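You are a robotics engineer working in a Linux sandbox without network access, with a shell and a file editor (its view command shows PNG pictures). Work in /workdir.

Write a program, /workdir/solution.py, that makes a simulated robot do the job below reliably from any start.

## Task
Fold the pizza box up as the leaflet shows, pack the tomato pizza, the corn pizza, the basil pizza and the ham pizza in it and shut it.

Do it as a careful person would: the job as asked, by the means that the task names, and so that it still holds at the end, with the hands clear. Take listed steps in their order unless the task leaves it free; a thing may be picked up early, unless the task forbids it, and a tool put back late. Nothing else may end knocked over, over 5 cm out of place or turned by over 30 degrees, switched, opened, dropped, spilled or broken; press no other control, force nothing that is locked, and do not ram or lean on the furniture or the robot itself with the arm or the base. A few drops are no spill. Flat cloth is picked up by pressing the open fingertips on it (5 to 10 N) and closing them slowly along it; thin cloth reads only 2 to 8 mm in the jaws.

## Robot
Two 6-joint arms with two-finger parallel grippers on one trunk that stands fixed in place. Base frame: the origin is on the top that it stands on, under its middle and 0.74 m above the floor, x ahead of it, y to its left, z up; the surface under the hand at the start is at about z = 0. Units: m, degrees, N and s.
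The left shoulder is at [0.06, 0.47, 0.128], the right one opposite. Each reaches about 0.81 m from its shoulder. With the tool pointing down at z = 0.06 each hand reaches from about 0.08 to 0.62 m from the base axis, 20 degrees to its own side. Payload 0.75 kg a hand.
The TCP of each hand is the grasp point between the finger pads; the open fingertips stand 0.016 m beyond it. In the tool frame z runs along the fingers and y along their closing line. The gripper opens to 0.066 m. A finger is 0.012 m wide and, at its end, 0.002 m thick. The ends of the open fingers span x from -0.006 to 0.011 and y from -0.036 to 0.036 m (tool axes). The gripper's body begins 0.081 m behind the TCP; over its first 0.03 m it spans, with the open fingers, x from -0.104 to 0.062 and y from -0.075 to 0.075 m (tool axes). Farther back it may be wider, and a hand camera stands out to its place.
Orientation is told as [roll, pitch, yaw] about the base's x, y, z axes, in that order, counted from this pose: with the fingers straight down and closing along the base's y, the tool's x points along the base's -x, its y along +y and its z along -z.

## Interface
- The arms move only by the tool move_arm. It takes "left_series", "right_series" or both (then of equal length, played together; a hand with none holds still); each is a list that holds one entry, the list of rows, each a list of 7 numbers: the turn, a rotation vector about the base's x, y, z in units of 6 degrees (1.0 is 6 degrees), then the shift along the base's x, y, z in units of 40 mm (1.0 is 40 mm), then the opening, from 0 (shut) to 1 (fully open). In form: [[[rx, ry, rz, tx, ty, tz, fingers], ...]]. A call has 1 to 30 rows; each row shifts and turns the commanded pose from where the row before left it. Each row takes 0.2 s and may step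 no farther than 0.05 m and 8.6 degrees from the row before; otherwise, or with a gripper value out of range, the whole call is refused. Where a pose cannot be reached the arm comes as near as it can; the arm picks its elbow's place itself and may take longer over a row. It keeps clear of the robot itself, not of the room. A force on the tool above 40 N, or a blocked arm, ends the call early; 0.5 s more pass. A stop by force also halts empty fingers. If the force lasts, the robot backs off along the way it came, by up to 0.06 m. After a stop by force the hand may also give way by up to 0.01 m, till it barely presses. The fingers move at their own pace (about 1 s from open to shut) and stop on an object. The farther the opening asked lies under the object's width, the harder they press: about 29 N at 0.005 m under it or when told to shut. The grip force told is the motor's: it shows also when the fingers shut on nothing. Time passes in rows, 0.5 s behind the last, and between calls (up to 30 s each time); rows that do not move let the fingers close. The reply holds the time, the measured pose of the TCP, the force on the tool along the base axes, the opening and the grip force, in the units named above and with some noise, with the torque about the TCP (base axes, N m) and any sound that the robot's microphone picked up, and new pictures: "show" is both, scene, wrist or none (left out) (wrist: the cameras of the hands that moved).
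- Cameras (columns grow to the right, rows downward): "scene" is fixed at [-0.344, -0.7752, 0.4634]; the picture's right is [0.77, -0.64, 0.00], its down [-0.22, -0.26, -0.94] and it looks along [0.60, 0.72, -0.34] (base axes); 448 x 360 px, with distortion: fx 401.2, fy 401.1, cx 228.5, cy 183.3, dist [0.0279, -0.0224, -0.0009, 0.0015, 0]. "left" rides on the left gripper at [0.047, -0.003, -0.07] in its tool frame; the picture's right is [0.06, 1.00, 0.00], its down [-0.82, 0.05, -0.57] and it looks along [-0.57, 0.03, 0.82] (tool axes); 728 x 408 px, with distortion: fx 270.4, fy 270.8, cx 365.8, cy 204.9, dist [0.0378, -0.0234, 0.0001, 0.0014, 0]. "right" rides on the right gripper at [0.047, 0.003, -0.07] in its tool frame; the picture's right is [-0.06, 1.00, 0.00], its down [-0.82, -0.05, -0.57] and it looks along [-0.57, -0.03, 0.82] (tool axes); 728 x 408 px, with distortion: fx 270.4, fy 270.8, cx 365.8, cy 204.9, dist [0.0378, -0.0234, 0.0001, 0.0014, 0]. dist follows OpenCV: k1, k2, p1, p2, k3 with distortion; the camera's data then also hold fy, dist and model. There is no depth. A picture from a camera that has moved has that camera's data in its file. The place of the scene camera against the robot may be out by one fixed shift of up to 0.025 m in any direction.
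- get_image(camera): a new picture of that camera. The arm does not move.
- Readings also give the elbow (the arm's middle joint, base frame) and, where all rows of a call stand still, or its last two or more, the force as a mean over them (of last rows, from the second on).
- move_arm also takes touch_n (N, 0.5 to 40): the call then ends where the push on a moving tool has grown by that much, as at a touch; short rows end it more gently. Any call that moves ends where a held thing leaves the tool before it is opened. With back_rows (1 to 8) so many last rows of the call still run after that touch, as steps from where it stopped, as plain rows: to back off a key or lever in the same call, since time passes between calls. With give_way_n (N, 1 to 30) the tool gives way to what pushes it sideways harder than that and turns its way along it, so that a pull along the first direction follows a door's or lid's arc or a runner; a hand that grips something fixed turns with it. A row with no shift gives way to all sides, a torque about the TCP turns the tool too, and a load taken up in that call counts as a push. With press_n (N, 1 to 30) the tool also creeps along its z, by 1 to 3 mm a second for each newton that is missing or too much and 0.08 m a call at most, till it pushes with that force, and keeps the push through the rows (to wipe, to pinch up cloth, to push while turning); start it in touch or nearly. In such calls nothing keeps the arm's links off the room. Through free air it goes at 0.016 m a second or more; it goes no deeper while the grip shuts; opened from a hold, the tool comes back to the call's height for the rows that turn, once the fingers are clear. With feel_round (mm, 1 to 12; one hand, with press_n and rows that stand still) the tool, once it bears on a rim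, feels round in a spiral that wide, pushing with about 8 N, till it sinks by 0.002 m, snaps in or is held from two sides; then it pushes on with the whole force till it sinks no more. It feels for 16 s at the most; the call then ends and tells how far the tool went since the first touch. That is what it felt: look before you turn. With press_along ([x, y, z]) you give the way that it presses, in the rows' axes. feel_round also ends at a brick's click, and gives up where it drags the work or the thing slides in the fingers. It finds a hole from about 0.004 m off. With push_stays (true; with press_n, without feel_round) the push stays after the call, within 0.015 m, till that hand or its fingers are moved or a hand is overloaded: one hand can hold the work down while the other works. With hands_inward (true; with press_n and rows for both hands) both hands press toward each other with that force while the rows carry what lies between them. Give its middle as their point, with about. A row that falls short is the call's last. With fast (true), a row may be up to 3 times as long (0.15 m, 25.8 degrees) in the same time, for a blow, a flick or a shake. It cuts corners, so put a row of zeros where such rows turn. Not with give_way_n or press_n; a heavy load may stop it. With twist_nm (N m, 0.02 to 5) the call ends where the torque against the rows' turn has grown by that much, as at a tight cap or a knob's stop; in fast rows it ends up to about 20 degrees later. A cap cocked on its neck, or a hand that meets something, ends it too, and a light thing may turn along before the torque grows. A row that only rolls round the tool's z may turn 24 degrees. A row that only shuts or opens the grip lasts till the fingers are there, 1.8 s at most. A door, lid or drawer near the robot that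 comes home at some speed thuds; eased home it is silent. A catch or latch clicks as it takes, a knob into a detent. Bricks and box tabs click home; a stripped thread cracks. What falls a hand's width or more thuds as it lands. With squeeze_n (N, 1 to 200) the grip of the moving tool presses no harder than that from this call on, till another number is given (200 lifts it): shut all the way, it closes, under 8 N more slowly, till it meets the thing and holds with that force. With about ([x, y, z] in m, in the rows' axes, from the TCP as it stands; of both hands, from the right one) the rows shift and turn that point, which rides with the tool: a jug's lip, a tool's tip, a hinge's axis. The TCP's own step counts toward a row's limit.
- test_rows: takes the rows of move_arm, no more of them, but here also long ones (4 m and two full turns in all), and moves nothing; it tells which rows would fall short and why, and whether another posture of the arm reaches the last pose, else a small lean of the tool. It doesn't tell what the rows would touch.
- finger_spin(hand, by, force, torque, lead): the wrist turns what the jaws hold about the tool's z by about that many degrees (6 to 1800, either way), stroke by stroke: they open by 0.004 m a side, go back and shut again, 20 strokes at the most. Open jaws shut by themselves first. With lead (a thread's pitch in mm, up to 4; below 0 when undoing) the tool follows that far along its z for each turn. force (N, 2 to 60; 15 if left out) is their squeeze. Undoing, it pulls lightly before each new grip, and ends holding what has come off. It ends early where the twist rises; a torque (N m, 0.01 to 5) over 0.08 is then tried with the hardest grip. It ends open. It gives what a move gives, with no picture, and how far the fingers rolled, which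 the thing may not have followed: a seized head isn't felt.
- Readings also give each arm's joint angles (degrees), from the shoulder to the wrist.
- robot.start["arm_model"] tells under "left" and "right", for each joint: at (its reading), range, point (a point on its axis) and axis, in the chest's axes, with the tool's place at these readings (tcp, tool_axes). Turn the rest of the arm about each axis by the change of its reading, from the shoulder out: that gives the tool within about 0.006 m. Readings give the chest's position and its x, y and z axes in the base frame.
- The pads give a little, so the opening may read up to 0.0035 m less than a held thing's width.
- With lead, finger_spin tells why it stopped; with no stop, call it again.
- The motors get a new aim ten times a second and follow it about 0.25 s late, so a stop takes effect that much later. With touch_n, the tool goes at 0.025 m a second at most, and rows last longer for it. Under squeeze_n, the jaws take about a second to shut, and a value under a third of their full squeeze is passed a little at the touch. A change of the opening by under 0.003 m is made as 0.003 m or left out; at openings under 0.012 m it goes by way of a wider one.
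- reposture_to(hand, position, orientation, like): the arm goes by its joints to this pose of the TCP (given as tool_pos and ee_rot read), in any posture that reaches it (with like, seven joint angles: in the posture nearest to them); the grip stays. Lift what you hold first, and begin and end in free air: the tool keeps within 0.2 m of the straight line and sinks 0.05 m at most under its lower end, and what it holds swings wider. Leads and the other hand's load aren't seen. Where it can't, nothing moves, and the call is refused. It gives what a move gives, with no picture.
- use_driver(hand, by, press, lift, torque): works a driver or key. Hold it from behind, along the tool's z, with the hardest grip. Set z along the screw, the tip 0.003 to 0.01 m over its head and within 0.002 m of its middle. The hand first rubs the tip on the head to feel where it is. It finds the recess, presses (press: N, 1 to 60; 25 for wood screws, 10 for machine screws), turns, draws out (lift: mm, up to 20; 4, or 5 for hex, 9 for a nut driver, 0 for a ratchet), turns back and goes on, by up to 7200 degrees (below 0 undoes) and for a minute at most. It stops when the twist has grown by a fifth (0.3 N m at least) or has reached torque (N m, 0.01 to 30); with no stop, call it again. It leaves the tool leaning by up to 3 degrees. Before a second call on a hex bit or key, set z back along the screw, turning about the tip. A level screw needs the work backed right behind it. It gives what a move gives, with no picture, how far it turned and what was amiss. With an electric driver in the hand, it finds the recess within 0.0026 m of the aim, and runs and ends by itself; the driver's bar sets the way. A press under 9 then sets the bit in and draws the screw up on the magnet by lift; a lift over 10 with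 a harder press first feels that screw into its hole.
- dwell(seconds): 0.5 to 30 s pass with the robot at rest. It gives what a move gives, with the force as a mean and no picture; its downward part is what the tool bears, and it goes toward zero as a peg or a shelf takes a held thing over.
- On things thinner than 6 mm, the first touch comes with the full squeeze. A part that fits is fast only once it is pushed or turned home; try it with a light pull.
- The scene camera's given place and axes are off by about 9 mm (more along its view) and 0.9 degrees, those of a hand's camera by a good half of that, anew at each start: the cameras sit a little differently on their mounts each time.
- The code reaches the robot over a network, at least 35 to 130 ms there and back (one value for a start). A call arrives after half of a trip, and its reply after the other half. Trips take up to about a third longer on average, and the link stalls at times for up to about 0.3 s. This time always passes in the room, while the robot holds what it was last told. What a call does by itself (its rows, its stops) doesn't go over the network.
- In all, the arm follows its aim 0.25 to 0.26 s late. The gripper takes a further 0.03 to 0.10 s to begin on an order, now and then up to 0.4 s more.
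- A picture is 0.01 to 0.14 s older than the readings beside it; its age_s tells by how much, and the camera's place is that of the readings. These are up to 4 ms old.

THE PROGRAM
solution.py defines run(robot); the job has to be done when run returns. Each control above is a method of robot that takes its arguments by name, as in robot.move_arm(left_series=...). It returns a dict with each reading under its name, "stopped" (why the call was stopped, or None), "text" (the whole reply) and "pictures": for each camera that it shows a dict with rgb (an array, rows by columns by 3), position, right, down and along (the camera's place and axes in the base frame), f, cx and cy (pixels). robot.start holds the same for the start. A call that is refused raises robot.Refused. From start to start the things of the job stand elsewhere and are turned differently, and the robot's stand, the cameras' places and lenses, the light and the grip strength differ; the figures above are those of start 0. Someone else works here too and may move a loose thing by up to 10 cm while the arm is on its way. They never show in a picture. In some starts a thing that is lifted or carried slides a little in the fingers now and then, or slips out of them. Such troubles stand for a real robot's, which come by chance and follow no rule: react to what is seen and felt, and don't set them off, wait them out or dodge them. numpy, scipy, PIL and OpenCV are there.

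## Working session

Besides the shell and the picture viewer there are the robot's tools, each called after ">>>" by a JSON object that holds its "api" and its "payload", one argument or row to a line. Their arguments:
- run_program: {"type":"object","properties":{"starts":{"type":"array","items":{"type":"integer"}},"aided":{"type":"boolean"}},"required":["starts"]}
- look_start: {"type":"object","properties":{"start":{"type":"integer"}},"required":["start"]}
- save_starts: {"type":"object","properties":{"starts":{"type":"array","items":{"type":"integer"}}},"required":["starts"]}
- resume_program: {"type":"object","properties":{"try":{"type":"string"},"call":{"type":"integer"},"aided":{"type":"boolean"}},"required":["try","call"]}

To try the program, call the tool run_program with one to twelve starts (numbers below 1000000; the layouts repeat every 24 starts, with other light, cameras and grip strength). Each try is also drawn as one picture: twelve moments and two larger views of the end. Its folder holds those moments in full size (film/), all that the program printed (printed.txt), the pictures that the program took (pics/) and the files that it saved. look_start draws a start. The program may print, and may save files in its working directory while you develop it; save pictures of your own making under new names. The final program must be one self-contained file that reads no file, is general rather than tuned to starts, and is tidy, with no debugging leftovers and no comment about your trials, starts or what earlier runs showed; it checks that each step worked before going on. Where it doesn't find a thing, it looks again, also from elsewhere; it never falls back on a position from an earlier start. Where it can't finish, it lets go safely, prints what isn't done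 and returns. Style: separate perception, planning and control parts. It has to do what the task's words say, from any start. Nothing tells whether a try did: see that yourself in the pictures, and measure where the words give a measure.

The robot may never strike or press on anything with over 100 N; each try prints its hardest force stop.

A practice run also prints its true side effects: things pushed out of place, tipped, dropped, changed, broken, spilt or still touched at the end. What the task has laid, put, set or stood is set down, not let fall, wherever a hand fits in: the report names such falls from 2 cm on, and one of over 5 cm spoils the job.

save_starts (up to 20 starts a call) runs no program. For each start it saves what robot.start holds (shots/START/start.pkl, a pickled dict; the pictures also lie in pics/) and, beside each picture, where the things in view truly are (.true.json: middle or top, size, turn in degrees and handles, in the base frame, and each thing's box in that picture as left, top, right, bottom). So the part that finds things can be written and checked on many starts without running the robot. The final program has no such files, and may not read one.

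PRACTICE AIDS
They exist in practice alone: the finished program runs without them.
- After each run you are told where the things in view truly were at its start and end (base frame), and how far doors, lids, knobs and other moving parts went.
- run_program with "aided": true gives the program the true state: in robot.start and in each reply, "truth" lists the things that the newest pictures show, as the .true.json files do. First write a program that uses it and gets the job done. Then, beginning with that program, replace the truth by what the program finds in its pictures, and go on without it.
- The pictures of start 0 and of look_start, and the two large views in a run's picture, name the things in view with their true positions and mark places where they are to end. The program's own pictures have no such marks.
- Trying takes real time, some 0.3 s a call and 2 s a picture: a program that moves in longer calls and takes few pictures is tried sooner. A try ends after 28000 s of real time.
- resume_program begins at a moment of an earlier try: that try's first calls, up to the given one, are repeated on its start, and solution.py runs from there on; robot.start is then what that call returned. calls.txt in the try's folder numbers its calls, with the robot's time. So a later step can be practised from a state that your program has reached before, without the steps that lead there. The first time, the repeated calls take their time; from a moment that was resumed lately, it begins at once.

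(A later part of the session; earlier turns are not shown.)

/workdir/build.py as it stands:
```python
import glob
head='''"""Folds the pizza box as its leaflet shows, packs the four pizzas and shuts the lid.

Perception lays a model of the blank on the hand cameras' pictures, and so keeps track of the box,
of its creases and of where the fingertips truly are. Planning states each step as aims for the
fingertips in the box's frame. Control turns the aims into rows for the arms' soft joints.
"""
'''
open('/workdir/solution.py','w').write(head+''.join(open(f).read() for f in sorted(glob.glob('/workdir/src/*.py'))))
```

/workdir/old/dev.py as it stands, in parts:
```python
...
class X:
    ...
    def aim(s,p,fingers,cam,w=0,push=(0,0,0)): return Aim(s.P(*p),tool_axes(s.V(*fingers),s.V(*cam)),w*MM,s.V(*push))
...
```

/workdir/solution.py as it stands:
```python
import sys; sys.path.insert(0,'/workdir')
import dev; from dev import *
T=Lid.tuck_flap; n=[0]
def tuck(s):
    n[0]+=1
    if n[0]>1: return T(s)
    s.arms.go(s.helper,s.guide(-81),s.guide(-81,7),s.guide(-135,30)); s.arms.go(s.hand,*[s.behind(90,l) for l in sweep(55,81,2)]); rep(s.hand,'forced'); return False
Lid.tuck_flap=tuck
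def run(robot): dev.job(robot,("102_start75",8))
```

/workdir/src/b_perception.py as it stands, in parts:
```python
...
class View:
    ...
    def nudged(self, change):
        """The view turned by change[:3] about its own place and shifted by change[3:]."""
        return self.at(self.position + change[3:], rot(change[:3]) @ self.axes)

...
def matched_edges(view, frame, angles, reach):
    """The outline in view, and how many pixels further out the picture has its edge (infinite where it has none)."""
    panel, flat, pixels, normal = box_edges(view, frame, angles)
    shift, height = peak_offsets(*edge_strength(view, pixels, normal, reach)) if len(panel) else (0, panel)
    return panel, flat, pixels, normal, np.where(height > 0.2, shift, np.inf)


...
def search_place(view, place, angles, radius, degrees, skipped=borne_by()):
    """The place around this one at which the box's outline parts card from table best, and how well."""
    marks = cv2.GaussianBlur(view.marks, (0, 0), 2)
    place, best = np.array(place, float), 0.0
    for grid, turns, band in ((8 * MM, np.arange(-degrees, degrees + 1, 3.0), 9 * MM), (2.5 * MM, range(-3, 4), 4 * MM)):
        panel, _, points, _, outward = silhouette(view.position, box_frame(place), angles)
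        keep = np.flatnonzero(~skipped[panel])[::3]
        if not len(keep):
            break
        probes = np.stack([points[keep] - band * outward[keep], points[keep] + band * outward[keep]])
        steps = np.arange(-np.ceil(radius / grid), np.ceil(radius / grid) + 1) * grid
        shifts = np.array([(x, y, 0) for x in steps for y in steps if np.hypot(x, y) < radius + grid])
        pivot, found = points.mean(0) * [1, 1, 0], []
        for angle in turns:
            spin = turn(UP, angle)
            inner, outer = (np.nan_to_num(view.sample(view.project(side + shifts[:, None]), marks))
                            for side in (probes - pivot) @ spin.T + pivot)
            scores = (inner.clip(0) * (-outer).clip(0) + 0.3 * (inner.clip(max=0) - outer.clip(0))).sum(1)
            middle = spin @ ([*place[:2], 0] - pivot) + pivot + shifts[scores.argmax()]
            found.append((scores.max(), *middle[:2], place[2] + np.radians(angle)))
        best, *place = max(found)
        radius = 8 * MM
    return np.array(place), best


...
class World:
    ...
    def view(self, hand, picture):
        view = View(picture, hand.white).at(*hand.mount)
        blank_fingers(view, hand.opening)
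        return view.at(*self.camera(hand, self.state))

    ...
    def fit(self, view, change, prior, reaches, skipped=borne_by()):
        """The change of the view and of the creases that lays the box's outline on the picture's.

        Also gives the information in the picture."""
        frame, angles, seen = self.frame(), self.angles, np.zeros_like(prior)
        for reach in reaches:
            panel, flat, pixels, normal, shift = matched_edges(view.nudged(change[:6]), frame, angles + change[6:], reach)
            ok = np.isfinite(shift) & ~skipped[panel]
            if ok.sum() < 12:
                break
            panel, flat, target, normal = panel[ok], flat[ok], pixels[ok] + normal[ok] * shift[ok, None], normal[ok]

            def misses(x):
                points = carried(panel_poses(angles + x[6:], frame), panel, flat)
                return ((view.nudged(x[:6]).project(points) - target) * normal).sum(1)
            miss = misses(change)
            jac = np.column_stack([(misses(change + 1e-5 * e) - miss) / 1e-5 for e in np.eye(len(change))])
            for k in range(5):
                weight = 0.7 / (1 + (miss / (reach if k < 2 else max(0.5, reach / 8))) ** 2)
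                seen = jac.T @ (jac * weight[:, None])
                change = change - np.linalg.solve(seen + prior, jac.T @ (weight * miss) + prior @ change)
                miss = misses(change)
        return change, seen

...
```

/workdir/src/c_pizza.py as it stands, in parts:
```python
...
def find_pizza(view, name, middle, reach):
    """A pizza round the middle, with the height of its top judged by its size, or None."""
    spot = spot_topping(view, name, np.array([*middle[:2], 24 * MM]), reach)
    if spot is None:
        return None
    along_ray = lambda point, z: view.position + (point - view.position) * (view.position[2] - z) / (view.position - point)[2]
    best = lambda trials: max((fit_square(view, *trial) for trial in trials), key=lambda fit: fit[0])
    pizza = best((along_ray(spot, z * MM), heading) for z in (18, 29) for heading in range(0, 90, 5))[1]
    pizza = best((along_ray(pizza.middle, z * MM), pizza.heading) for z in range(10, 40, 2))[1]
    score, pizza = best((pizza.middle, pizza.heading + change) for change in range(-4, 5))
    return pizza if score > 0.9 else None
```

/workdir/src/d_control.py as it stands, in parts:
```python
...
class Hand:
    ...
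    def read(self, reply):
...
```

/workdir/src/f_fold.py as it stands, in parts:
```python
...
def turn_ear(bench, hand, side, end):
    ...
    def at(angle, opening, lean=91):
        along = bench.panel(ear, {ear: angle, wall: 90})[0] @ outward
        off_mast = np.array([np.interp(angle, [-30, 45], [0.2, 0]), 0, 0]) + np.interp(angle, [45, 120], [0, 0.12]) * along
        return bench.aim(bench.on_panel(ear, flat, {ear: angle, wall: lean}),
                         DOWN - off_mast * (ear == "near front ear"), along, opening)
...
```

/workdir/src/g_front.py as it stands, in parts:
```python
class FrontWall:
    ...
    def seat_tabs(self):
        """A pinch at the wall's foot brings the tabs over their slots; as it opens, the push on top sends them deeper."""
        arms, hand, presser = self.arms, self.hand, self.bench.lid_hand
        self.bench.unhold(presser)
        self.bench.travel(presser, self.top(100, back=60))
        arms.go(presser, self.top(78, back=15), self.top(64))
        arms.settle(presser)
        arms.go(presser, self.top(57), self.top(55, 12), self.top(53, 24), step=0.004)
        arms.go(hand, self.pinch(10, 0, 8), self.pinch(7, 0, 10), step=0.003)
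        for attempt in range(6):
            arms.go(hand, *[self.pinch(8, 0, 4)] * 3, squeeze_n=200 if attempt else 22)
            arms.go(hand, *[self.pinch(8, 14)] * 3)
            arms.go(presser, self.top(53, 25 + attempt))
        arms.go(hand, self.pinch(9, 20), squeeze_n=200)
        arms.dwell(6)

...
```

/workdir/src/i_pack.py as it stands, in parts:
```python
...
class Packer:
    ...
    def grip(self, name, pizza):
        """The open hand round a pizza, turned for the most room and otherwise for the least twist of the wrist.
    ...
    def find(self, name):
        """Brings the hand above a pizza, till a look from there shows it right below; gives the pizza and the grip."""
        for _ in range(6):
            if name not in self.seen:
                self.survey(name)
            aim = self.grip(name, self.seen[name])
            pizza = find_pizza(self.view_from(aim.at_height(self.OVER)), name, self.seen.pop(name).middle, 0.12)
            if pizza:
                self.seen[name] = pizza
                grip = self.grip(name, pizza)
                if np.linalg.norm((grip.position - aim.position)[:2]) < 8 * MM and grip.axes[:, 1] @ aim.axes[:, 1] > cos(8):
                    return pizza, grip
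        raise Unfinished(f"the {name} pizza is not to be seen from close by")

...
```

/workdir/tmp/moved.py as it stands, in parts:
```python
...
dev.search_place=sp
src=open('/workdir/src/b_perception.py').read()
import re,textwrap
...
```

```bash
cd /workdir && python3 build.py && python3 -c "import solution; print('ok')" && awk '{ if (length($0)>120) print FILENAME": "FNR": "length($0) }' solution.py; python3 -m pyflakes solution.py 2>&1 | head; wc solution.py
```

```text
ok
solution.py: 457: 121
solution.py: 651: 122
solution.py: 737: 126
solution.py: 1401: 123
solution.py: 1569: 122
solution.py: 1857: 125
python3.13: No module named pyflakes
 1948 11485 95414 solution.py
```

```bash
cd /workdir && python3 - <<'EOF'
import re
def sub(f,a,b):
    s=open(f).read(); assert s.count(a)==1,(f,a,s.count(a)); open(f,'w').write(s.replace(a,b))
sub('src/b_perception.py','''    for grid, turns, band in ((8 * MM, np.arange(-degrees, degrees + 1, 3.0), 9 * MM), (2.5 * MM, range(-3, 4), 4 * MM)):
''','''    coarse, fine = (8 * MM, np.arange(-degrees, degrees + 1, 3.0), 9 * MM), (2.5 * MM, range(-3, 4), 4 * MM)
    for grid, turns, band in (coarse, fine):
''')
sub('src/b_perception.py','''            panel, flat, pixels, normal, shift = matched_edges(view.nudged(change[:6]), frame, angles + change[6:], reach)
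''','''            nudged = view.nudged(change[:6])
            panel, flat, pixels, normal, shift = matched_edges(nudged, frame, angles + change[6:], reach)
''')
sub('src/c_pizza.py','''    along_ray = lambda point, z: view.position + (point - view.position) * (view.position[2] - z) / (view.position - point)[2]
''','''    eye = view.position
    along_ray = lambda point, z: eye + (point - eye) * (eye[2] - z) / (eye - point)[2]
''')
sub('src/f_fold.py','''        off_mast = np.array([np.interp(angle, [-30, 45], [0.2, 0]), 0, 0]) + np.interp(angle, [45, 120], [0, 0.12]) * along
''','''        off_mast = np.interp(angle, [45, 120], [0, 0.12]) * along + [np.interp(angle, [-30, 45], [0.2, 0]), 0, 0]
''')
sub('src/g_front.py','''        """A pinch at the wall's foot brings the tabs over their slots; as it opens, the push on top sends them deeper."""
''','''        """A pinch at the wall's foot brings the tabs over their slots; as it opens, the push on top sends them in."""
''')
sub('src/i_pack.py','''                if np.linalg.norm((grip.position - aim.position)[:2]) < 8 * MM and grip.axes[:, 1] @ aim.axes[:, 1] > cos(8):
''','''                aside = np.linalg.norm((grip.position - aim.position)[:2])
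                if aside < 8 * MM and grip.axes[:, 1] @ aim.axes[:, 1] > cos(8):
''')
EOF
python3 mock.py; python3 build.py && python3 -c "import solution; print('ok')" && awk '{ if (length($0)>120) print FILENAME": "FNR": "length($0) }' solution.py; cp solution.py old/final_v1.py
```

```text
ok
```

>>> {"api": "run_program", "payload": {
  "starts": [120,121,122,123,125,127,130,136,138,140,142,143],
  "aided": false
}}

```text
start 120: the program ran to its end; ended at 886 s after 382 calls; force stops 4, the hardest at 47 N; side effects: none; picture: runs/105_start120/film.png
truly, at the start (base frame, m): pizza box middle [0.188, 0.071, 0.002], turned 29.0 degrees; tomato pizza middle [0.112, -0.203, 0.021], turned -85.0 degrees; pizza box inside top [0.187, 0.072, 0.003], turned 29.0 degrees; corn pizza middle [0.116, -0.296, 0.021], turned -2.0 degrees; basil pizza middle [0.219, -0.292, 0.021], turned 94.0 degrees; ham pizza middle [0.215, -0.198, 0.021], turned 179.0 degrees; pizza box right lid wing middle [0.164, 0.323, 0.002], turned to 0.0 degrees (shut 90.0, open 0.0); pizza box right back ear middle [0.229, 0.227, 0.002], turned to 0.0 degrees (shut 90.0, open 0.0); leaflet middle [0.462, 0.103, 0.133], turned -88.0 degrees; wooden serving board middle [0.166, -0.247, 0.006], turned -88.0 degrees; pizza box right side middle [0.285, 0.125, 0.002], turned to 0.0 degrees (shut 90.0, open 0.0); pizza box lid middle [0.077, 0.27, 0.002], turned to 0.0 degrees (shut 90.0, open 0.0); pizza box lid flap middle [0.025, 0.364, 0.002], turned to 0.0 degrees (shut 90.0, open 0.0); pizza box back wall middle [0.131, 0.173, 0.002], turned to -0.0 degrees (shut 90.0, open 0.0)
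truly, at the end (base frame, m): pizza box middle [0.188, 0.02, 0.002], turned -1.0 degrees; tomato pizza middle [0.112, -0.203, 0.021], turned -85.0 degrees; pizza box inside top [0.188, 0.022, 0.003], turned -1.0 degrees; corn pizza middle [0.116, -0.296, 0.021], turned -2.0 degrees; basil pizza middle [0.219, -0.292, 0.021], turned 94.0 degrees; ham pizza middle [0.215, -0.198, 0.021], turned 179.0 degrees; pizza box lid flap middle [0.194, 0.355, 0.002], turned to 0.0 degrees (shut 90.0, open 0.0); pizza box lid middle [0.192, 0.248, 0.002], turned to -0.0 degrees (shut 90.0, open 0.0); wooden serving board middle [0.166, -0.247, 0.006], turned -88.0 degrees; pizza box right lid wing middle [0.294, 0.25, 0.002], turned to 0.1 degrees (shut 90.0, open 0.0); pizza box left lid wing middle [0.09, 0.253, 0.002], turned to 0.3 degrees (shut 90.0, open 0.0); pizza box right back ear middle [0.285, 0.133, 0.026], turned to -16.6 degrees (shut 90.0, open 0.0); pizza box back wall middle [0.19, 0.137, 0.002], turned to 0.0 degrees (shut 90.0, open 0.0); pizza box left back ear middle [0.097, 0.137, 0.026], turned to -13.7 degrees (shut 90.0, open 0.0); pizza box wall top middle [0.187, -0.069, 0.051], turned to 92.0 degrees (shut 90.0, open 0.0); pizza box right front ear middle [0.244, -0.069, 0.027], turned to 89.6 degrees (shut 90.0, open 0.0)
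truly, parts that move: pizza box right lid wing turns from 90 (shut) to 0 (open) degrees: 0 at the start, 0 to 0.1 on the way, 0.1 at the end; pizza box right back ear turns from 90 (shut) to 0 (open) degrees: 0 at the start, -38.4 to 0.1 on the way, -16.6 at the end; pizza box right side turns from 90 (shut) to 0 (open) degrees: 0 at the start, 0 to 150.9 on the way, 89.7 at the end; pizza box lid turns from 90 (shut) to 0 (open) degrees: 0 at the start, -0.3 to 0.1 on the way, -0 at the end; pizza box lid flap turns from 90 (shut) to 0 (open) degrees: 0 at the start, 0 to 0 on the way, 0 at the end; pizza box back wall turns from 90 (shut) to 0 (open) degrees: -0 at the start, -0.8 to 0.6 on the way, 0 at the end; pizza box left lid wing turns from 90 (shut) to 0 (open) degrees: 0 at the start, 0 to 0.4 on the way, 0.3 at the end; pizza box left side turns from 90 (shut) to 0 (open) degrees: 0 at the start, 0 to 147.4 on the way, 89.7 at the end
Stopped, because stopped in row 14 (left hand): the force on the tool passed its limit at 47 N (the readings are from after the stop) (hand on the other arm); the commanded pose is now the measured one. Not done: fold the back ears, crease the lid's flap and wings, raise the back wall, pack the pizzas, shut the lid.

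start 121: the program ran to its end; ended at 1698 s after 743 calls; force stops 0; side effects: none; picture: runs/105_start121/film.png
truly, at the start (base frame, m): pizza box middle [0.183, -0.065, 0.002], turned 169.0 degrees; tomato pizza middle [0.103, 0.207, 0.021], turned 97.0 degrees; pizza box inside top [0.182, -0.066, 0.003], turned 169.0 degrees; corn pizza middle [0.096, 0.3, 0.021], turned -180.0 degrees; basil pizza middle [-0.008, 0.292, 0.021], turned -84.0 degrees; ham pizza middle [0.0, 0.199, 0.021], turned 1.0 degrees; pizza box left lid wing middle [0.238, -0.312, 0.002], turned to 0.0 degrees (shut 90.0, open 0.0); pizza box lid flap middle [0.118, -0.394, 0.002], turned to 0.0 degrees (shut 90.0, open 0.0); pizza box left back ear middle [0.27, -0.2, 0.002], turned to 0.0 degrees (shut 90.0, open 0.0); pizza box lid middle [0.139, -0.289, 0.002], turned to 0.0 degrees (shut 90.0, open 0.0); pizza box inner wall middle [0.216, 0.105, 0.002], turned to 0.0 degrees (shut 90.0, open 0.0); wooden serving board middle [0.048, 0.25, 0.006], turned 94.0 degrees; pizza box back wall middle [0.16, -0.179, 0.002], turned to -0.0 degrees (shut 90.0, open 0.0); pizza box wall top middle [0.21, 0.078, 0.002], turned to -0.0 degrees (shut 90.0, open 0.0); pizza box left side middle [0.292, -0.086, 0.002], turned to 0.0 degrees (shut 90.0, open 0.0); pizza box left front ear middle [0.315, 0.029, 0.002], turned to -0.0 degrees (shut 90.0, open 0.0)
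truly, at the end (base frame, m): pizza box middle [0.19, -0.013, 0.002], turned 178.0 degrees; tomato pizza middle [0.164, -0.055, 0.012], turned 88.0 degrees; corn pizza middle [0.232, -0.043, 0.012], turned 88.0 degrees; basil pizza middle [0.223, 0.029, 0.012], turned -92.0 degrees; ham pizza middle [0.153, 0.015, 0.012], turned 178.0 degrees; wooden serving board middle [0.048, 0.25, 0.006], turned 94.0 degrees; pizza box left back ear middle [0.246, -0.103, 0.027], turned to 89.6 degrees (shut 90.0, open 0.0); pizza box back wall middle [0.187, -0.104, 0.027], turned to 89.9 degrees (shut 90.0, open 0.0); pizza box wall top middle [0.193, 0.076, 0.052], turned to 87.3 degrees (shut 90.0, open 0.0); pizza box right back ear middle [0.129, -0.099, 0.027], turned to 89.6 degrees (shut 90.0, open 0.0); pizza box front wall middle [0.193, 0.079, 0.027], turned to 89.4 degrees (shut 90.0, open 0.0); pizza box inner wall middle [0.193, 0.072, 0.027], turned to 91.9 degrees (shut 90.0, open 0.0); pizza box lid flap middle [0.193, 0.068, 0.024], turned to 87.9 degrees (shut 90.0, open 0.0); pizza box lid middle [0.19, -0.018, 0.048], turned to 92.3 degrees (shut 90.0, open 0.0); pizza box left lid wing middle [0.271, -0.018, 0.029], turned to 91.6 degrees (shut 90.0, open 0.0); pizza box left side middle [0.277, -0.016, 0.027], turned to 89.5 degrees (shut 90.0, open 0.0)
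truly, parts that move: pizza box left lid wing turns from 90 (shut) to 0 (open) degrees: 0 at the start, 0 to 154.4 on the way, 91.6 at the end; pizza box lid flap turns from 90 (shut) to 0 (open) degrees: 0 at the start, 0 to 141.6 on the way, 87.9 at the end; pizza box left back ear turns from 90 (shut) to 0 (open) degrees: 0 at the start, -63.8 to 152.3 on the way, 89.6 at the end; pizza box lid turns from 90 (shut) to 0 (open) degrees: 0 at the start, -0.8 to 92.3 on the way, 92.3 at the end; pizza box inner wall turns from 90 (shut) to 0 (open) degrees: 0 at the start, -0.1 to 148.5 on the way, 91.9 at the end; pizza box back wall turns from 90 (shut) to 0 (open) degrees: -0 at the start, -0.8 to 90.5 on the way, 89.9 at the end; pizza box wall top turns from 90 (shut) to 0 (open) degrees: -0 at the start, -1.5 to 90.3 on the way, 87.3 at the end; pizza box left side turns from 90 (shut) to 0 (open) degrees: 0 at the start, 0 to 156.4 on the way, 89.5 at the end
The box is folded, holds the four pizzas and is shut.

start 122: the program ran to its end; ended at 1722 s after 763 calls; force stops 1, the hardest at 40 N; side effects: none; picture: runs/105_start122/film.png
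truly, at the start (base frame, m): pizza box middle [0.205, -0.076, 0.002], turned -174.0 degrees; tomato pizza middle [0.135, 0.206, 0.021], turned 120.0 degrees; pizza box inside top [0.205, -0.078, 0.003], turned -174.0 degrees; corn pizza middle [0.092, 0.29, 0.021], turned -157.0 degrees; basil pizza middle [0.0, 0.242, 0.021], turned -61.0 degrees; ham pizza middle [0.042, 0.159, 0.021], turned 24.0 degrees; pizza box lid flap middle [0.24, -0.41, 0.002], turned to 0.0 degrees (shut 90.0, open 0.0); pizza box left lid wing middle [0.33, -0.296, 0.002], turned to 0.0 degrees (shut 90.0, open 0.0); pizza box lid middle [0.229, -0.303, 0.002], turned to 0.0 degrees (shut 90.0, open 0.0); pizza box left back ear middle [0.328, -0.18, 0.002], turned to 0.0 degrees (shut 90.0, open 0.0); pizza box right lid wing middle [0.128, -0.317, 0.002], turned to 0.0 degrees (shut 90.0, open 0.0); pizza box back wall middle [0.217, -0.192, 0.002], turned to -0.0 degrees (shut 90.0, open 0.0); wooden serving board middle [0.067, 0.224, 0.006], turned 117.0 degrees; pizza box inner wall middle [0.187, 0.096, 0.002], turned to 0.0 degrees (shut 90.0, open 0.0); pizza box wall top middle [0.19, 0.068, 0.002], turned to -0.0 degrees (shut 90.0, open 0.0); pizza box right back ear middle [0.106, -0.203, 0.002], turned to 0.0 degrees (shut 90.0, open 0.0)
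truly, at the end (base frame, m): pizza box middle [0.192, -0.018, 0.002], turned -180.0 degrees; tomato pizza middle [0.162, -0.064, 0.012], turned 90.0 degrees; corn pizza middle [0.237, -0.044, 0.012], turned 91.0 degrees; basil pizza middle [0.221, 0.025, 0.012], turned -90.0 degrees; ham pizza middle [0.154, 0.01, 0.012], turned 90.0 degrees; wooden serving board middle [0.067, 0.224, 0.006], turned 117.0 degrees; pizza box left back ear middle [0.251, -0.106, 0.027], turned to 89.4 degrees (shut 90.0, open 0.0); pizza box back wall middle [0.193, -0.11, 0.027], turned to 87.4 degrees (shut 90.0, open 0.0); pizza box wall top middle [0.191, 0.071, 0.052], turned to 90.4 degrees (shut 90.0, open 0.0); pizza box right back ear middle [0.134, -0.107, 0.027], turned to 89.4 degrees (shut 90.0, open 0.0); pizza box front wall middle [0.191, 0.074, 0.027], turned to 89.4 degrees (shut 90.0, open 0.0); pizza box inner wall middle [0.191, 0.067, 0.027], turned to 88.8 degrees (shut 90.0, open 0.0); pizza box lid flap middle [0.191, 0.063, 0.031], turned to 87.2 degrees (shut 90.0, open 0.0); pizza box lid middle [0.192, -0.025, 0.052], turned to 92.4 degrees (shut 90.0, open 0.0); pizza box left lid wing middle [0.275, -0.021, 0.032], turned to 87.9 degrees (shut 90.0, open 0.0); pizza box left side middle [0.279, -0.017, 0.027], turned to 89.5 degrees (shut 90.0, open 0.0)
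truly, parts that move: pizza box lid flap turns from 90 (shut) to 0 (open) degrees: 0 at the start, 0 to 143.8 on the way, 87.2 at the end; pizza box left lid wing turns from 90 (shut) to 0 (open) degrees: 0 at the start, 0 to 147.9 on the way, 87.9 at the end; pizza box lid turns from 90 (shut) to 0 (open) degrees: 0 at the start, -1 to 92.9 on the way, 92.4 at the end; pizza box left back ear turns from 90 (shut) to 0 (open) degrees: 0 at the start, -33.4 to 153.1 on the way, 89.4 at the end; pizza box right lid wing turns from 90 (shut) to 0 (open) degrees: 0 at the start, 0 to 154.6 on the way, 87.9 at the end; pizza box back wall turns from 90 (shut) to 0 (open) degrees: -0 at the start, -1 to 90.5 on the way, 87.4 at the end; pizza box inner wall turns from 90 (shut) to 0 (open) degrees: 0 at the start, -0.1 to 140.2 on the way, 88.8 at the end; pizza box wall top turns from 90 (shut) to 0 (open) degrees: -0 at the start, -0.3 to 93.9 on the way, 90.4 at the end
The box is folded, holds the four pizzas and is shut.

start 123: the program ran to its end; ended at 1558 s after 694 calls; force stops 1, the hardest at 40 N; side effects: none; picture: runs/105_start123/film.png
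truly, at the start (base frame, m): pizza box middle [0.203, 0.104, 0.002], turned 10.0 degrees; tomato pizza middle [0.141, -0.17, 0.021], turned -85.0 degrees; pizza box inside top [0.203, 0.106, 0.003], turned 10.0 degrees; corn pizza middle [0.144, -0.264, 0.021], turned -2.0 degrees; basil pizza middle [0.248, -0.26, 0.021], turned 94.0 degrees; ham pizza middle [0.245, -0.166, 0.021], turned 179.0 degrees; pizza box right front ear middle [0.334, 0.009, 0.002], turned to -0.0 degrees (shut 90.0, open 0.0); pizza box front wall middle [0.224, -0.011, 0.002], turned to -0.0 degrees (shut 90.0, open 0.0); pizza box wall top middle [0.229, -0.039, 0.002], turned to -0.0 degrees (shut 90.0, open 0.0); pizza box inner wall middle [0.234, -0.066, 0.002], turned to 0.0 degrees (shut 90.0, open 0.0); leaflet middle [0.474, 0.061, 0.133], turned -84.0 degrees; pizza box right side middle [0.313, 0.124, 0.002], turned to 0.0 degrees (shut 90.0, open 0.0); pizza box left front ear middle [0.115, -0.032, 0.002], turned to -0.0 degrees (shut 90.0, open 0.0); pizza box left side middle [0.093, 0.084, 0.002], turned to 0.0 degrees (shut 90.0, open 0.0); wooden serving board middle [0.194, -0.215, 0.006], turned -88.0 degrees; pizza box right back ear middle [0.292, 0.239, 0.002], turned to 0.0 degrees (shut 90.0, open 0.0)
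truly, at the end (base frame, m): wooden serving board middle [0.194, -0.215, 0.006], turned -88.0 degrees; pizza box back wall middle [0.195, 0.109, 0.027], turned to 87.8 degrees (shut 90.0, open 0.0); pizza box wall top middle [0.194, -0.072, 0.052], turned to 90.4 degrees (shut 90.0, open 0.0); pizza box front wall middle [0.194, -0.076, 0.027], turned to 89.4 degrees (shut 90.0, open 0.0); pizza box inner wall middle [0.194, -0.069, 0.027], turned to 88.8 degrees (shut 90.0, open 0.0); pizza box lid middle [0.195, 0.023, 0.048], turned to 94.4 degrees (shut 90.0, open 0.0); pizza box right lid wing middle [0.277, 0.02, 0.029], turned to 88.9 degrees (shut 90.0, open 0.0); leaflet middle [0.474, 0.061, 0.133], turned -84.0 degrees; pizza box right side middle [0.281, 0.016, 0.027], turned to 89.6 degrees (shut 90.0, open 0.0); pizza box left lid wing middle [0.112, 0.021, 0.029], turned to 88.2 degrees (shut 90.0, open 0.0); pizza box left side middle [0.108, 0.017, 0.027], turned to 89.6 degrees (shut 90.0, open 0.0)
truly, parts that move: pizza box right front ear turns from 90 (shut) to 0 (open) degrees: -0 at the start, -70 to 152.3 on the way, 89.6 at the end; pizza box front wall turns from 90 (shut) to 0 (open) degrees: -0 at the start, -0.2 to 91.2 on the way, 89.4 at the end; pizza box wall top turns from 90 (shut) to 0 (open) degrees: -0 at the start, -0.4 to 94.4 on the way, 90.4 at the end; pizza box inner wall turns from 90 (shut) to 0 (open) degrees: 0 at the start, -0.1 to 141.1 on the way, 88.8 at the end; pizza box right side turns from 90 (shut) to 0 (open) degrees: 0 at the start, 0 to 158.5 on the way, 89.6 at the end; pizza box left front ear turns from 90 (shut) to 0 (open) degrees: -0 at the start, -58.4 to 152.7 on the way, 89.6 at the end;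 pizza box left side turns from 90 (shut) to 0 (open) degrees: 0 at the start, 0 to 154.8 on the way, 89.6 at the end; pizza box right back ear turns from 90 (shut) to 0 (open) degrees: 0 at the start, -70 to 153.3 on the way, 89.5 at the end
The box is folded, holds the four pizzas and is shut.

start 125: the program ran to its end; ended at 1653 s after 707 calls; force stops 2, the hardest at 40 N; side effects: none; picture: runs/105_start125/film.png
truly, at the start (base frame, m): pizza box middle [0.181, 0.065, 0.002], turned -3.0 degrees; tomato pizza middle [0.002, -0.189, 0.021], turned -86.0 degrees; pizza box inside top [0.181, 0.067, 0.003], turned -3.0 degrees; corn pizza middle [0.003, -0.283, 0.021], turned -3.0 degrees; basil pizza middle [0.107, -0.282, 0.021], turned 93.0 degrees; ham pizza middle [0.106, -0.188, 0.021], turned 178.0 degrees; pizza box right lid wing middle [0.296, 0.29, 0.002], turned to 0.0 degrees (shut 90.0, open 0.0); pizza box lid flap middle [0.2, 0.4, 0.002], turned to 0.0 degrees (shut 90.0, open 0.0); pizza box lid middle [0.194, 0.293, 0.002], turned to 0.0 degrees (shut 90.0, open 0.0); pizza box right back ear middle [0.299, 0.175, 0.002], turned to 0.0 degrees (shut 90.0, open 0.0); pizza box left lid wing middle [0.093, 0.302, 0.002], turned to 0.0 degrees (shut 90.0, open 0.0); pizza box back wall middle [0.188, 0.182, 0.002], turned to -0.0 degrees (shut 90.0, open 0.0); leaflet middle [0.444, 0.071, 0.133], turned -86.0 degrees
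truly, at the end (base frame, m): wooden serving board middle [0.055, -0.235, 0.006], turned -89.0 degrees; pizza box back wall middle [0.196, 0.112, 0.027], turned to 89.5 degrees (shut 90.0, open 0.0); pizza box wall top middle [0.198, -0.068, 0.052], turned to 87.3 degrees (shut 90.0, open 0.0); pizza box front wall middle [0.198, -0.071, 0.027], turned to 89.4 degrees (shut 90.0, open 0.0); pizza box inner wall middle [0.198, -0.064, 0.027], turned to 91.9 degrees (shut 90.0, open 0.0); leaflet middle [0.447, 0.07, 0.133], turned -87.0 degrees; pizza box lid middle [0.197, 0.026, 0.048], turned to 92.6 degrees (shut 90.0, open 0.0); pizza box right lid wing middle [0.28, 0.024, 0.029], turned to 87.9 degrees (shut 90.0, open 0.0); pizza box right side middle [0.284, 0.021, 0.027], turned to 89.5 degrees (shut 90.0, open 0.0); pizza box left lid wing middle [0.115, 0.023, 0.029], turned to 90.0 degrees (shut 90.0, open 0.0); pizza box left side middle [0.11, 0.02, 0.027], turned to 89.5 degrees (shut 90.0, open 0.0)
truly, parts that move: pizza box right lid wing turns from 90 (shut) to 0 (open) degrees: 0 at the start, 0 to 149.6 on the way, 87.9 at the end; pizza box lid flap turns from 90 (shut) to 0 (open) degrees: 0 at the start, 0 to 142.1 on the way, 87.5 at the end; pizza box lid turns from 90 (shut) to 0 (open) degrees: 0 at the start, -0.2 to 92.6 on the way, 92.6 at the end; pizza box right back ear turns from 90 (shut) to 0 (open) degrees: 0 at the start, -34.1 to 153 on the way, 90.4 at the end; pizza box left lid wing turns from 90 (shut) to 0 (open) degrees: 0 at the start, 0 to 152.1 on the way, 90 at the end; pizza box back wall turns from 90 (shut) to 0 (open) degrees: -0 at the start, -0.2 to 90.5 on the way, 89.5 at the end; pizza box right side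 turns from 90 (shut) to 0 (open) degrees: 0 at the start, 0 to 149.8 on the way, 89.5 at the end; pizza box front wall turns from 90 (shut) to 0 (open) degrees: -0 at the start, -0.2 to 91 on the way, 89.4 at the end
The box is folded, holds the four pizzas and is shut.

start 127: the program ran to its end; ended at 829 s after 371 calls; force stops 4, the hardest at 44 N; side effects: none; picture: runs/105_start127/film.png
truly, at the start (base frame, m): pizza box middle [0.174, 0.129, 0.002], turned 6.0 degrees; tomato pizza middle [0.134, -0.209, 0.021], turned -76.0 degrees; pizza box inside top [0.174, 0.131, 0.003], turned 6.0 degrees; corn pizza middle [0.153, -0.301, 0.021], turned 7.0 degrees; basil pizza middle [0.255, -0.281, 0.021], turned 103.0 degrees; ham pizza middle [0.236, -0.189, 0.021], turned -172.0 degrees; pizza box right front ear middle [0.297, 0.024, 0.002], turned to -0.0 degrees (shut 90.0, open 0.0); pizza box front wall middle [0.186, 0.013, 0.002], turned to -0.0 degrees (shut 90.0, open 0.0); pizza box wall top middle [0.189, -0.015, 0.002], turned to -0.0 degrees (shut 90.0, open 0.0); pizza box inner wall middle [0.192, -0.043, 0.002], turned to 0.0 degrees (shut 90.0, open 0.0); leaflet middle [0.466, 0.114, 0.133], turned -80.0 degrees; pizza box right side middle [0.285, 0.141, 0.002], turned to 0.0 degrees (shut 90.0, open 0.0); pizza box left front ear middle [0.076, 0.0, 0.002], turned to -0.0 degrees (shut 90.0, open 0.0); pizza box right back ear middle [0.273, 0.256, 0.002], turned to 0.0 degrees (shut 90.0, open 0.0); pizza box left side middle [0.063, 0.117, 0.002], turned to 0.0 degrees (shut 90.0, open 0.0); pizza box back wall middle [0.162, 0.245, 0.002], turned to -0.0 degrees (shut 90.0, open 0.0)
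truly, at the end (base frame, m): pizza box middle [0.19, 0.023, 0.002], turned 0.0 degrees; tomato pizza middle [0.134, -0.209, 0.021], turned -76.0 degrees; pizza box inside top [0.19, 0.024, 0.003], turned 0.0 degrees; corn pizza middle [0.153, -0.301, 0.021], turned 7.0 degrees; basil pizza middle [0.255, -0.281, 0.021], turned 103.0 degrees; ham pizza middle [0.236, -0.189, 0.021], turned -172.0 degrees; pizza box lid flap middle [0.192, 0.358, 0.002], turned to 0.0 degrees (shut 90.0, open 0.0); wooden serving board middle [0.195, -0.245, 0.006], turned -79.0 degrees; pizza box right lid wing middle [0.293, 0.254, 0.002], turned to 0.0 degrees (shut 90.0, open 0.0); pizza box lid middle [0.191, 0.251, 0.002], turned to 0.1 degrees (shut 90.0, open 0.0); pizza box left lid wing middle [0.089, 0.255, 0.002], turned to 0.1 degrees (shut 90.0, open 0.0); pizza box right back ear middle [0.292, 0.134, 0.027], turned to -31.8 degrees (shut 90.0, open 0.0); pizza box back wall middle [0.19, 0.14, 0.002], turned to -0.1 degrees (shut 90.0, open 0.0); pizza box left back ear middle [0.098, 0.139, 0.027], turned to -12.0 degrees (shut 90.0, open 0.0); pizza box wall top middle [0.189, -0.066, 0.051], turned to 92.4 degrees (shut 90.0, open 0.0); leaflet middle [0.466, 0.114, 0.133], turned -80.0 degrees
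truly, parts that move: pizza box right front ear turns from 90 (shut) to 0 (open) degrees: -0 at the start, -64.9 to 153.3 on the way, 89.6 at the end; pizza box front wall turns from 90 (shut) to 0 (open) degrees: -0 at the start, -0.2 to 91.3 on the way, 89.4 at the end; pizza box wall top turns from 90 (shut) to 0 (open) degrees: -0 at the start, -0.1 to 93.9 on the way, 92.4 at the end; pizza box inner wall turns from 90 (shut) to 0 (open) degrees: 0 at the start, -0.1 to 135.3 on the way, 86.8 at the end; pizza box right side turns from 90 (shut) to 0 (open) degrees: 0 at the start, 0 to 159.4 on the way, 89.7 at the end; pizza box left front ear turns from 90 (shut) to 0 (open) degrees: -0 at the start, -28 to 152.6 on the way, 89.6 at the end; pizza box right back ear turns from 90 (shut) to 0 (open) degrees: 0 at the start, -65 to 0.6 on the way, -31.8 at the end; pizza box left side turns from 90 (shut) to 0 (open) degrees: 0 at the start, 0 to 148.4 on the way, 89.7 at the end
Stopped, because stopped in row 14 (left hand): the force on the tool passed its limit at 42 N (the readings are from after the stop); the commanded pose is now the measured one. Not done: fold the back ears, crease the lid's flap and wings, raise the back wall, pack the pizzas, shut the lid.

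start 130: the program ran to its end; ended at 1521 s after 678 calls; force stops 1, the hardest at 45 N; side effects: none; picture: runs/105_start130/film.png
truly, at the start (base frame, m): pizza box middle [0.209, -0.129, 0.002], turned 164.0 degrees; tomato pizza middle [0.251, 0.177, 0.021], turned 72.0 degrees; pizza box inside top [0.209, -0.13, 0.003], turned 164.0 degrees; corn pizza middle [0.285, 0.265, 0.021], turned 155.0 degrees; basil pizza middle [0.187, 0.303, 0.021], turned -109.0 degrees; ham pizza middle [0.154, 0.215, 0.021], turned -24.0 degrees; pizza box left lid wing middle [0.242, -0.38, 0.002], turned to 0.0 degrees (shut 90.0, open 0.0); pizza box left back ear middle [0.284, -0.272, 0.002], turned to 0.0 degrees (shut 90.0, open 0.0); pizza box lid middle [0.145, -0.348, 0.002], turned to 0.0 degrees (shut 90.0, open 0.0); pizza box lid flap middle [0.116, -0.451, 0.002], turned to 0.0 degrees (shut 90.0, open 0.0); wooden serving board middle [0.219, 0.24, 0.006], turned 69.0 degrees; pizza box back wall middle [0.176, -0.241, 0.002], turned to -0.0 degrees (shut 90.0, open 0.0); pizza box left side middle [0.316, -0.16, 0.002], turned to 0.0 degrees (shut 90.0, open 0.0); pizza box right lid wing middle [0.047, -0.323, 0.002], turned to 0.0 degrees (shut 90.0, open 0.0)
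truly, at the end (base frame, m): pizza box middle [0.189, -0.018, 0.002], turned -180.0 degrees; tomato pizza middle [0.161, -0.06, 0.012], turned 0.0 degrees; pizza box inside top [0.189, -0.02, 0.003], turned -180.0 degrees; corn pizza middle [0.23, -0.045, 0.012], turned 1.0 degrees; basil pizza middle [0.218, 0.021, 0.012], turned -180.0 degrees; ham pizza middle [0.152, 0.009, 0.012], turned 0.0 degrees; wooden serving board middle [0.219, 0.24, 0.006], turned 69.0 degrees; pizza box left back ear middle [0.248, -0.106, 0.027], turned to 89.4 degrees (shut 90.0, open 0.0); pizza box back wall middle [0.19, -0.111, 0.027], turned to 87.5 degrees (shut 90.0, open 0.0); pizza box wall top middle [0.189, 0.071, 0.052], turned to 91.1 degrees (shut 90.0, open 0.0); pizza box right back ear middle [0.131, -0.107, 0.027], turned to 89.4 degrees (shut 90.0, open 0.0); pizza box front wall middle [0.189, 0.074, 0.027], turned to 89.4 degrees (shut 90.0, open 0.0); pizza box inner wall middle [0.189, 0.067, 0.027], turned to 88.1 degrees (shut 90.0, open 0.0); pizza box lid flap middle [0.189, 0.062, 0.028], turned to 86.3 degrees (shut 90.0, open 0.0); pizza box lid middle [0.189, -0.025, 0.05], turned to 93.4 degrees (shut 90.0, open 0.0); pizza box left lid wing middle [0.272, -0.022, 0.031], turned to 88.1 degrees (shut 90.0, open 0.0)
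truly, parts that move: pizza box left lid wing turns from 90 (shut) to 0 (open) degrees: 0 at the start, 0 to 149.1 on the way, 88.1 at the end; pizza box left back ear turns from 90 (shut) to 0 (open) degrees: 0 at the start, -56.9 to 153.1 on the way, 89.4 at the end; pizza box lid turns from 90 (shut) to 0 (open) degrees: 0 at the start, -0.8 to 93.4 on the way, 93.4 at the end; pizza box lid flap turns from 90 (shut) to 0 (open) degrees: 0 at the start, 0 to 136.7 on the way, 86.3 at the end; pizza box back wall turns from 90 (shut) to 0 (open) degrees: -0 at the start, -0.8 to 90.5 on the way, 87.5 at the end; pizza box left side turns from 90 (shut) to 0 (open) degrees: 0 at the start, 0 to 154.9 on the way, 89.5 at the end; pizza box right lid wing turns from 90 (shut) to 0 (open) degrees: 0 at the start, 0 to 151.1 on the way, 88 at the end; pizza box inner wall turns from 90 (shut) to 0 (open) degrees: 0 at the start, -0.1 to 141.8 on the way, 88.1 at the end
The box is folded, holds the four pizzas and is shut.

start 136: the program ran to its end; ended at 911 s after 400 calls; force stops 3, the hardest at 44 N; side effects: none; picture: runs/105_start136/film.png
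truly, at the start (base frame, m): pizza box middle [0.173, 0.124, 0.002], turned -19.0 degrees; tomato pizza middle [0.069, -0.206, 0.021], turned -72.0 degrees; pizza box inside top [0.174, 0.126, 0.003], turned -19.0 degrees; corn pizza middle [0.094, -0.297, 0.021], turned 11.0 degrees; basil pizza middle [0.194, -0.27, 0.021], turned 107.0 degrees; ham pizza middle [0.17, -0.179, 0.021], turned -168.0 degrees; pizza box lid flap middle [0.283, 0.441, 0.002], turned to 0.0 degrees (shut 90.0, open 0.0); pizza box right lid wing middle [0.345, 0.309, 0.002], turned to 0.0 degrees (shut 90.0, open 0.0); pizza box lid middle [0.248, 0.34, 0.002], turned to 0.0 degrees (shut 90.0, open 0.0); pizza box left lid wing middle [0.153, 0.376, 0.002], turned to 0.0 degrees (shut 90.0, open 0.0); pizza box right back ear middle [0.317, 0.197, 0.002], turned to 0.0 degrees (shut 90.0, open 0.0); leaflet middle [0.445, 0.125, 0.133], turned -102.0 degrees; pizza box back wall middle [0.211, 0.234, 0.002], turned to -0.0 degrees (shut 90.0, open 0.0); wooden serving board middle [0.132, -0.238, 0.006], turned -75.0 degrees; pizza box left back ear middle [0.106, 0.271, 0.002], turned to 0.0 degrees (shut 90.0, open 0.0)
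truly, at the end (base frame, m): pizza box middle [0.195, 0.022, 0.002], turned -1.0 degrees; tomato pizza middle [0.069, -0.206, 0.021], turned -72.0 degrees; pizza box inside top [0.195, 0.023, 0.003], turned -1.0 degrees; corn pizza middle [0.094, -0.297, 0.021], turned 11.0 degrees; basil pizza middle [0.194, -0.27, 0.021], turned 107.0 degrees; ham pizza middle [0.17, -0.179, 0.021], turned -168.0 degrees; pizza box lid flap middle [0.203, 0.357, 0.002], turned to 0.0 degrees (shut 90.0, open 0.0); pizza box lid middle [0.2, 0.25, 0.002], turned to -0.0 degrees (shut 90.0, open 0.0); pizza box right lid wing middle [0.302, 0.251, 0.002], turned to 0.0 degrees (shut 90.0, open 0.0); wooden serving board middle [0.132, -0.238, 0.006], turned -75.0 degrees; pizza box left lid wing middle [0.099, 0.256, 0.002], turned to 0.0 degrees (shut 90.0, open 0.0); pizza box right back ear middle [0.298, 0.132, 0.026], turned to -30.4 degrees (shut 90.0, open 0.0); pizza box back wall middle [0.197, 0.138, 0.002], turned to 0.0 degrees (shut 90.0, open 0.0); leaflet middle [0.448, 0.124, 0.133], turned -102.0 degrees; pizza box left back ear middle [0.094, 0.135, 0.026], turned to -36.1 degrees (shut 90.0, open 0.0); pizza box wall top middle [0.193, -0.067, 0.051], turned to 93.3 degrees (shut 90.0, open 0.0)
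truly, parts that move: pizza box lid flap turns from 90 (shut) to 0 (open) degrees: 0 at the start, 0 to 0 on the way, 0 at the end; pizza box right lid wing turns from 90 (shut) to 0 (open) degrees: 0 at the start, 0 to 0 on the way, 0 at the end; pizza box lid turns from 90 (shut) to 0 (open) degrees: 0 at the start, -0.2 to 0.1 on the way, -0 at the end; pizza box left lid wing turns from 90 (shut) to 0 (open) degrees: 0 at the start, 0 to 0.1 on the way, 0 at the end; pizza box right back ear turns from 90 (shut) to 0 (open) degrees: 0 at the start, -61.1 to 0.4 on the way, -30.4 at the end; pizza box back wall turns from 90 (shut) to 0 (open) degrees: -0 at the start, -1.2 to 0.4 on the way, 0 at the end; pizza box left back ear turns from 90 (shut) to 0 (open) degrees: 0 at the start, -71.3 to 0.1 on the way, -36.1 at the end; pizza box left side turns from 90 (shut) to 0 (open) degrees: 0 at the start, 0 to 158.1 on the way, 89.8 at the end
Stopped, because stopped in row 14 (right hand): the force on the tool passed its limit at 41 N (the readings are from after the stop) (hand on the other arm); the commanded pose is now the measured one. Not done: fold the back ears, crease the lid's flap and wings, raise the back wall, pack the pizzas, shut the lid.

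start 138: the program ran to its end; ended at 911 s after 398 calls; force stops 3, the hardest at 44 N; side effects: none; picture: runs/105_start138/film.png
truly, at the start (base frame, m): pizza box middle [0.179, 0.073, 0.002], turned 9.0 degrees; tomato pizza middle [0.021, -0.239, 0.021], turned -61.0 degrees; pizza box inside top [0.178, 0.074, 0.003], turned 9.0 degrees; corn pizza middle [0.062, -0.324, 0.021], turned 22.0 degrees; basil pizza middle [0.155, -0.279, 0.021], turned 118.0 degrees; ham pizza middle [0.115, -0.194, 0.021], turned -157.0 degrees; pizza box right front ear middle [0.308, -0.025, 0.002], turned to -0.0 degrees (shut 90.0, open 0.0); pizza box right side middle [0.289, 0.091, 0.002], turned to 0.0 degrees (shut 90.0, open 0.0); pizza box front wall middle [0.198, -0.042, 0.002], turned to -0.0 degrees (shut 90.0, open 0.0); pizza box wall top middle [0.203, -0.07, 0.002], turned to -0.0 degrees (shut 90.0, open 0.0); pizza box inner wall middle [0.207, -0.098, 0.002], turned to 0.0 degrees (shut 90.0, open 0.0); pizza box left front ear middle [0.088, -0.061, 0.002], turned to -0.0 degrees (shut 90.0, open 0.0); pizza box right back ear middle [0.27, 0.206, 0.002], turned to 0.0 degrees (shut 90.0, open 0.0); leaflet middle [0.485, 0.183, 0.133], turned -87.0 degrees; pizza box left side middle [0.069, 0.054, 0.002], turned to 0.0 degrees (shut 90.0, open 0.0); pizza box back wall middle [0.16, 0.188, 0.002], turned to -0.0 degrees (shut 90.0, open 0.0)
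truly, at the end (base frame, m): pizza box middle [0.193, 0.025, 0.002], turned 0.0 degrees; tomato pizza middle [0.021, -0.24, 0.021], turned -61.0 degrees; pizza box inside top [0.193, 0.027, 0.003], turned 0.0 degrees; corn pizza middle [0.061, -0.325, 0.021], turned 22.0 degrees; basil pizza middle [0.155, -0.279, 0.021], turned 118.0 degrees; ham pizza middle [0.114, -0.195, 0.021], turned -157.0 degrees; pizza box lid flap middle [0.193, 0.36, 0.002], turned to 0.0 degrees (shut 90.0, open 0.0); pizza box lid middle [0.193, 0.253, 0.002], turned to 0.0 degrees (shut 90.0, open 0.0); pizza box right lid wing middle [0.295, 0.256, 0.002], turned to 0.0 degrees (shut 90.0, open 0.0); wooden serving board middle [0.088, -0.26, 0.006], turned -64.0 degrees; pizza box left lid wing middle [0.092, 0.257, 0.002], turned to 0.4 degrees (shut 90.0, open 0.0); pizza box right back ear middle [0.295, 0.136, 0.026], turned to -34.7 degrees (shut 90.0, open 0.0); pizza box back wall middle [0.193, 0.142, 0.002], turned to -0.1 degrees (shut 90.0, open 0.0); leaflet middle [0.485, 0.183, 0.133], turned -87.0 degrees; pizza box left back ear middle [0.092, 0.138, 0.027], turned to -29.8 degrees (shut 90.0, open 0.0); pizza box wall top middle [0.192, -0.064, 0.051], turned to 92.5 degrees (shut 90.0, open 0.0)
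truly, parts that move: pizza box right front ear turns from 90 (shut) to 0 (open) degrees: -0 at the start, -68.1 to 153 on the way, 89.6 at the end; pizza box right side turns from 90 (shut) to 0 (open) degrees: 0 at the start, 0 to 157.7 on the way, 89.7 at the end; pizza box front wall turns from 90 (shut) to 0 (open) degrees: -0 at the start, -0.9 to 90.8 on the way, 89.4 at the end; pizza box wall top turns from 90 (shut) to 0 (open) degrees: -0 at the start, -1.4 to 94.1 on the way, 92.5 at the end; pizza box inner wall turns from 90 (shut) to 0 (open) degrees: 0 at the start, -0.1 to 134.7 on the way, 86.7 at the end; pizza box left front ear turns from 90 (shut) to 0 (open) degrees: -0 at the start, -57.9 to 152.9 on the way, 89.6 at the end; pizza box right back ear turns from 90 (shut) to 0 (open) degrees: 0 at the start, -68 to 0.1 on the way, -34.7 at the end; pizza box left side turns from 90 (shut) to 0 (open) degrees: 0 at the start, 0 to 154.5 on the way, 89.8 at the end
Stopped, because stopped in row 14 (left hand): the force on the tool passed its limit at 44 N (the readings are from after the stop) (hand on the other arm); the commanded pose is now the measured one. Not done: fold the back ears, crease the lid's flap and wings, raise the back wall, pack the pizzas, shut the lid.

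start 140: the program ran to its end; ended at 2222 s after 1062 calls; force stops 0; side effects: none; picture: runs/105_start140/film.png
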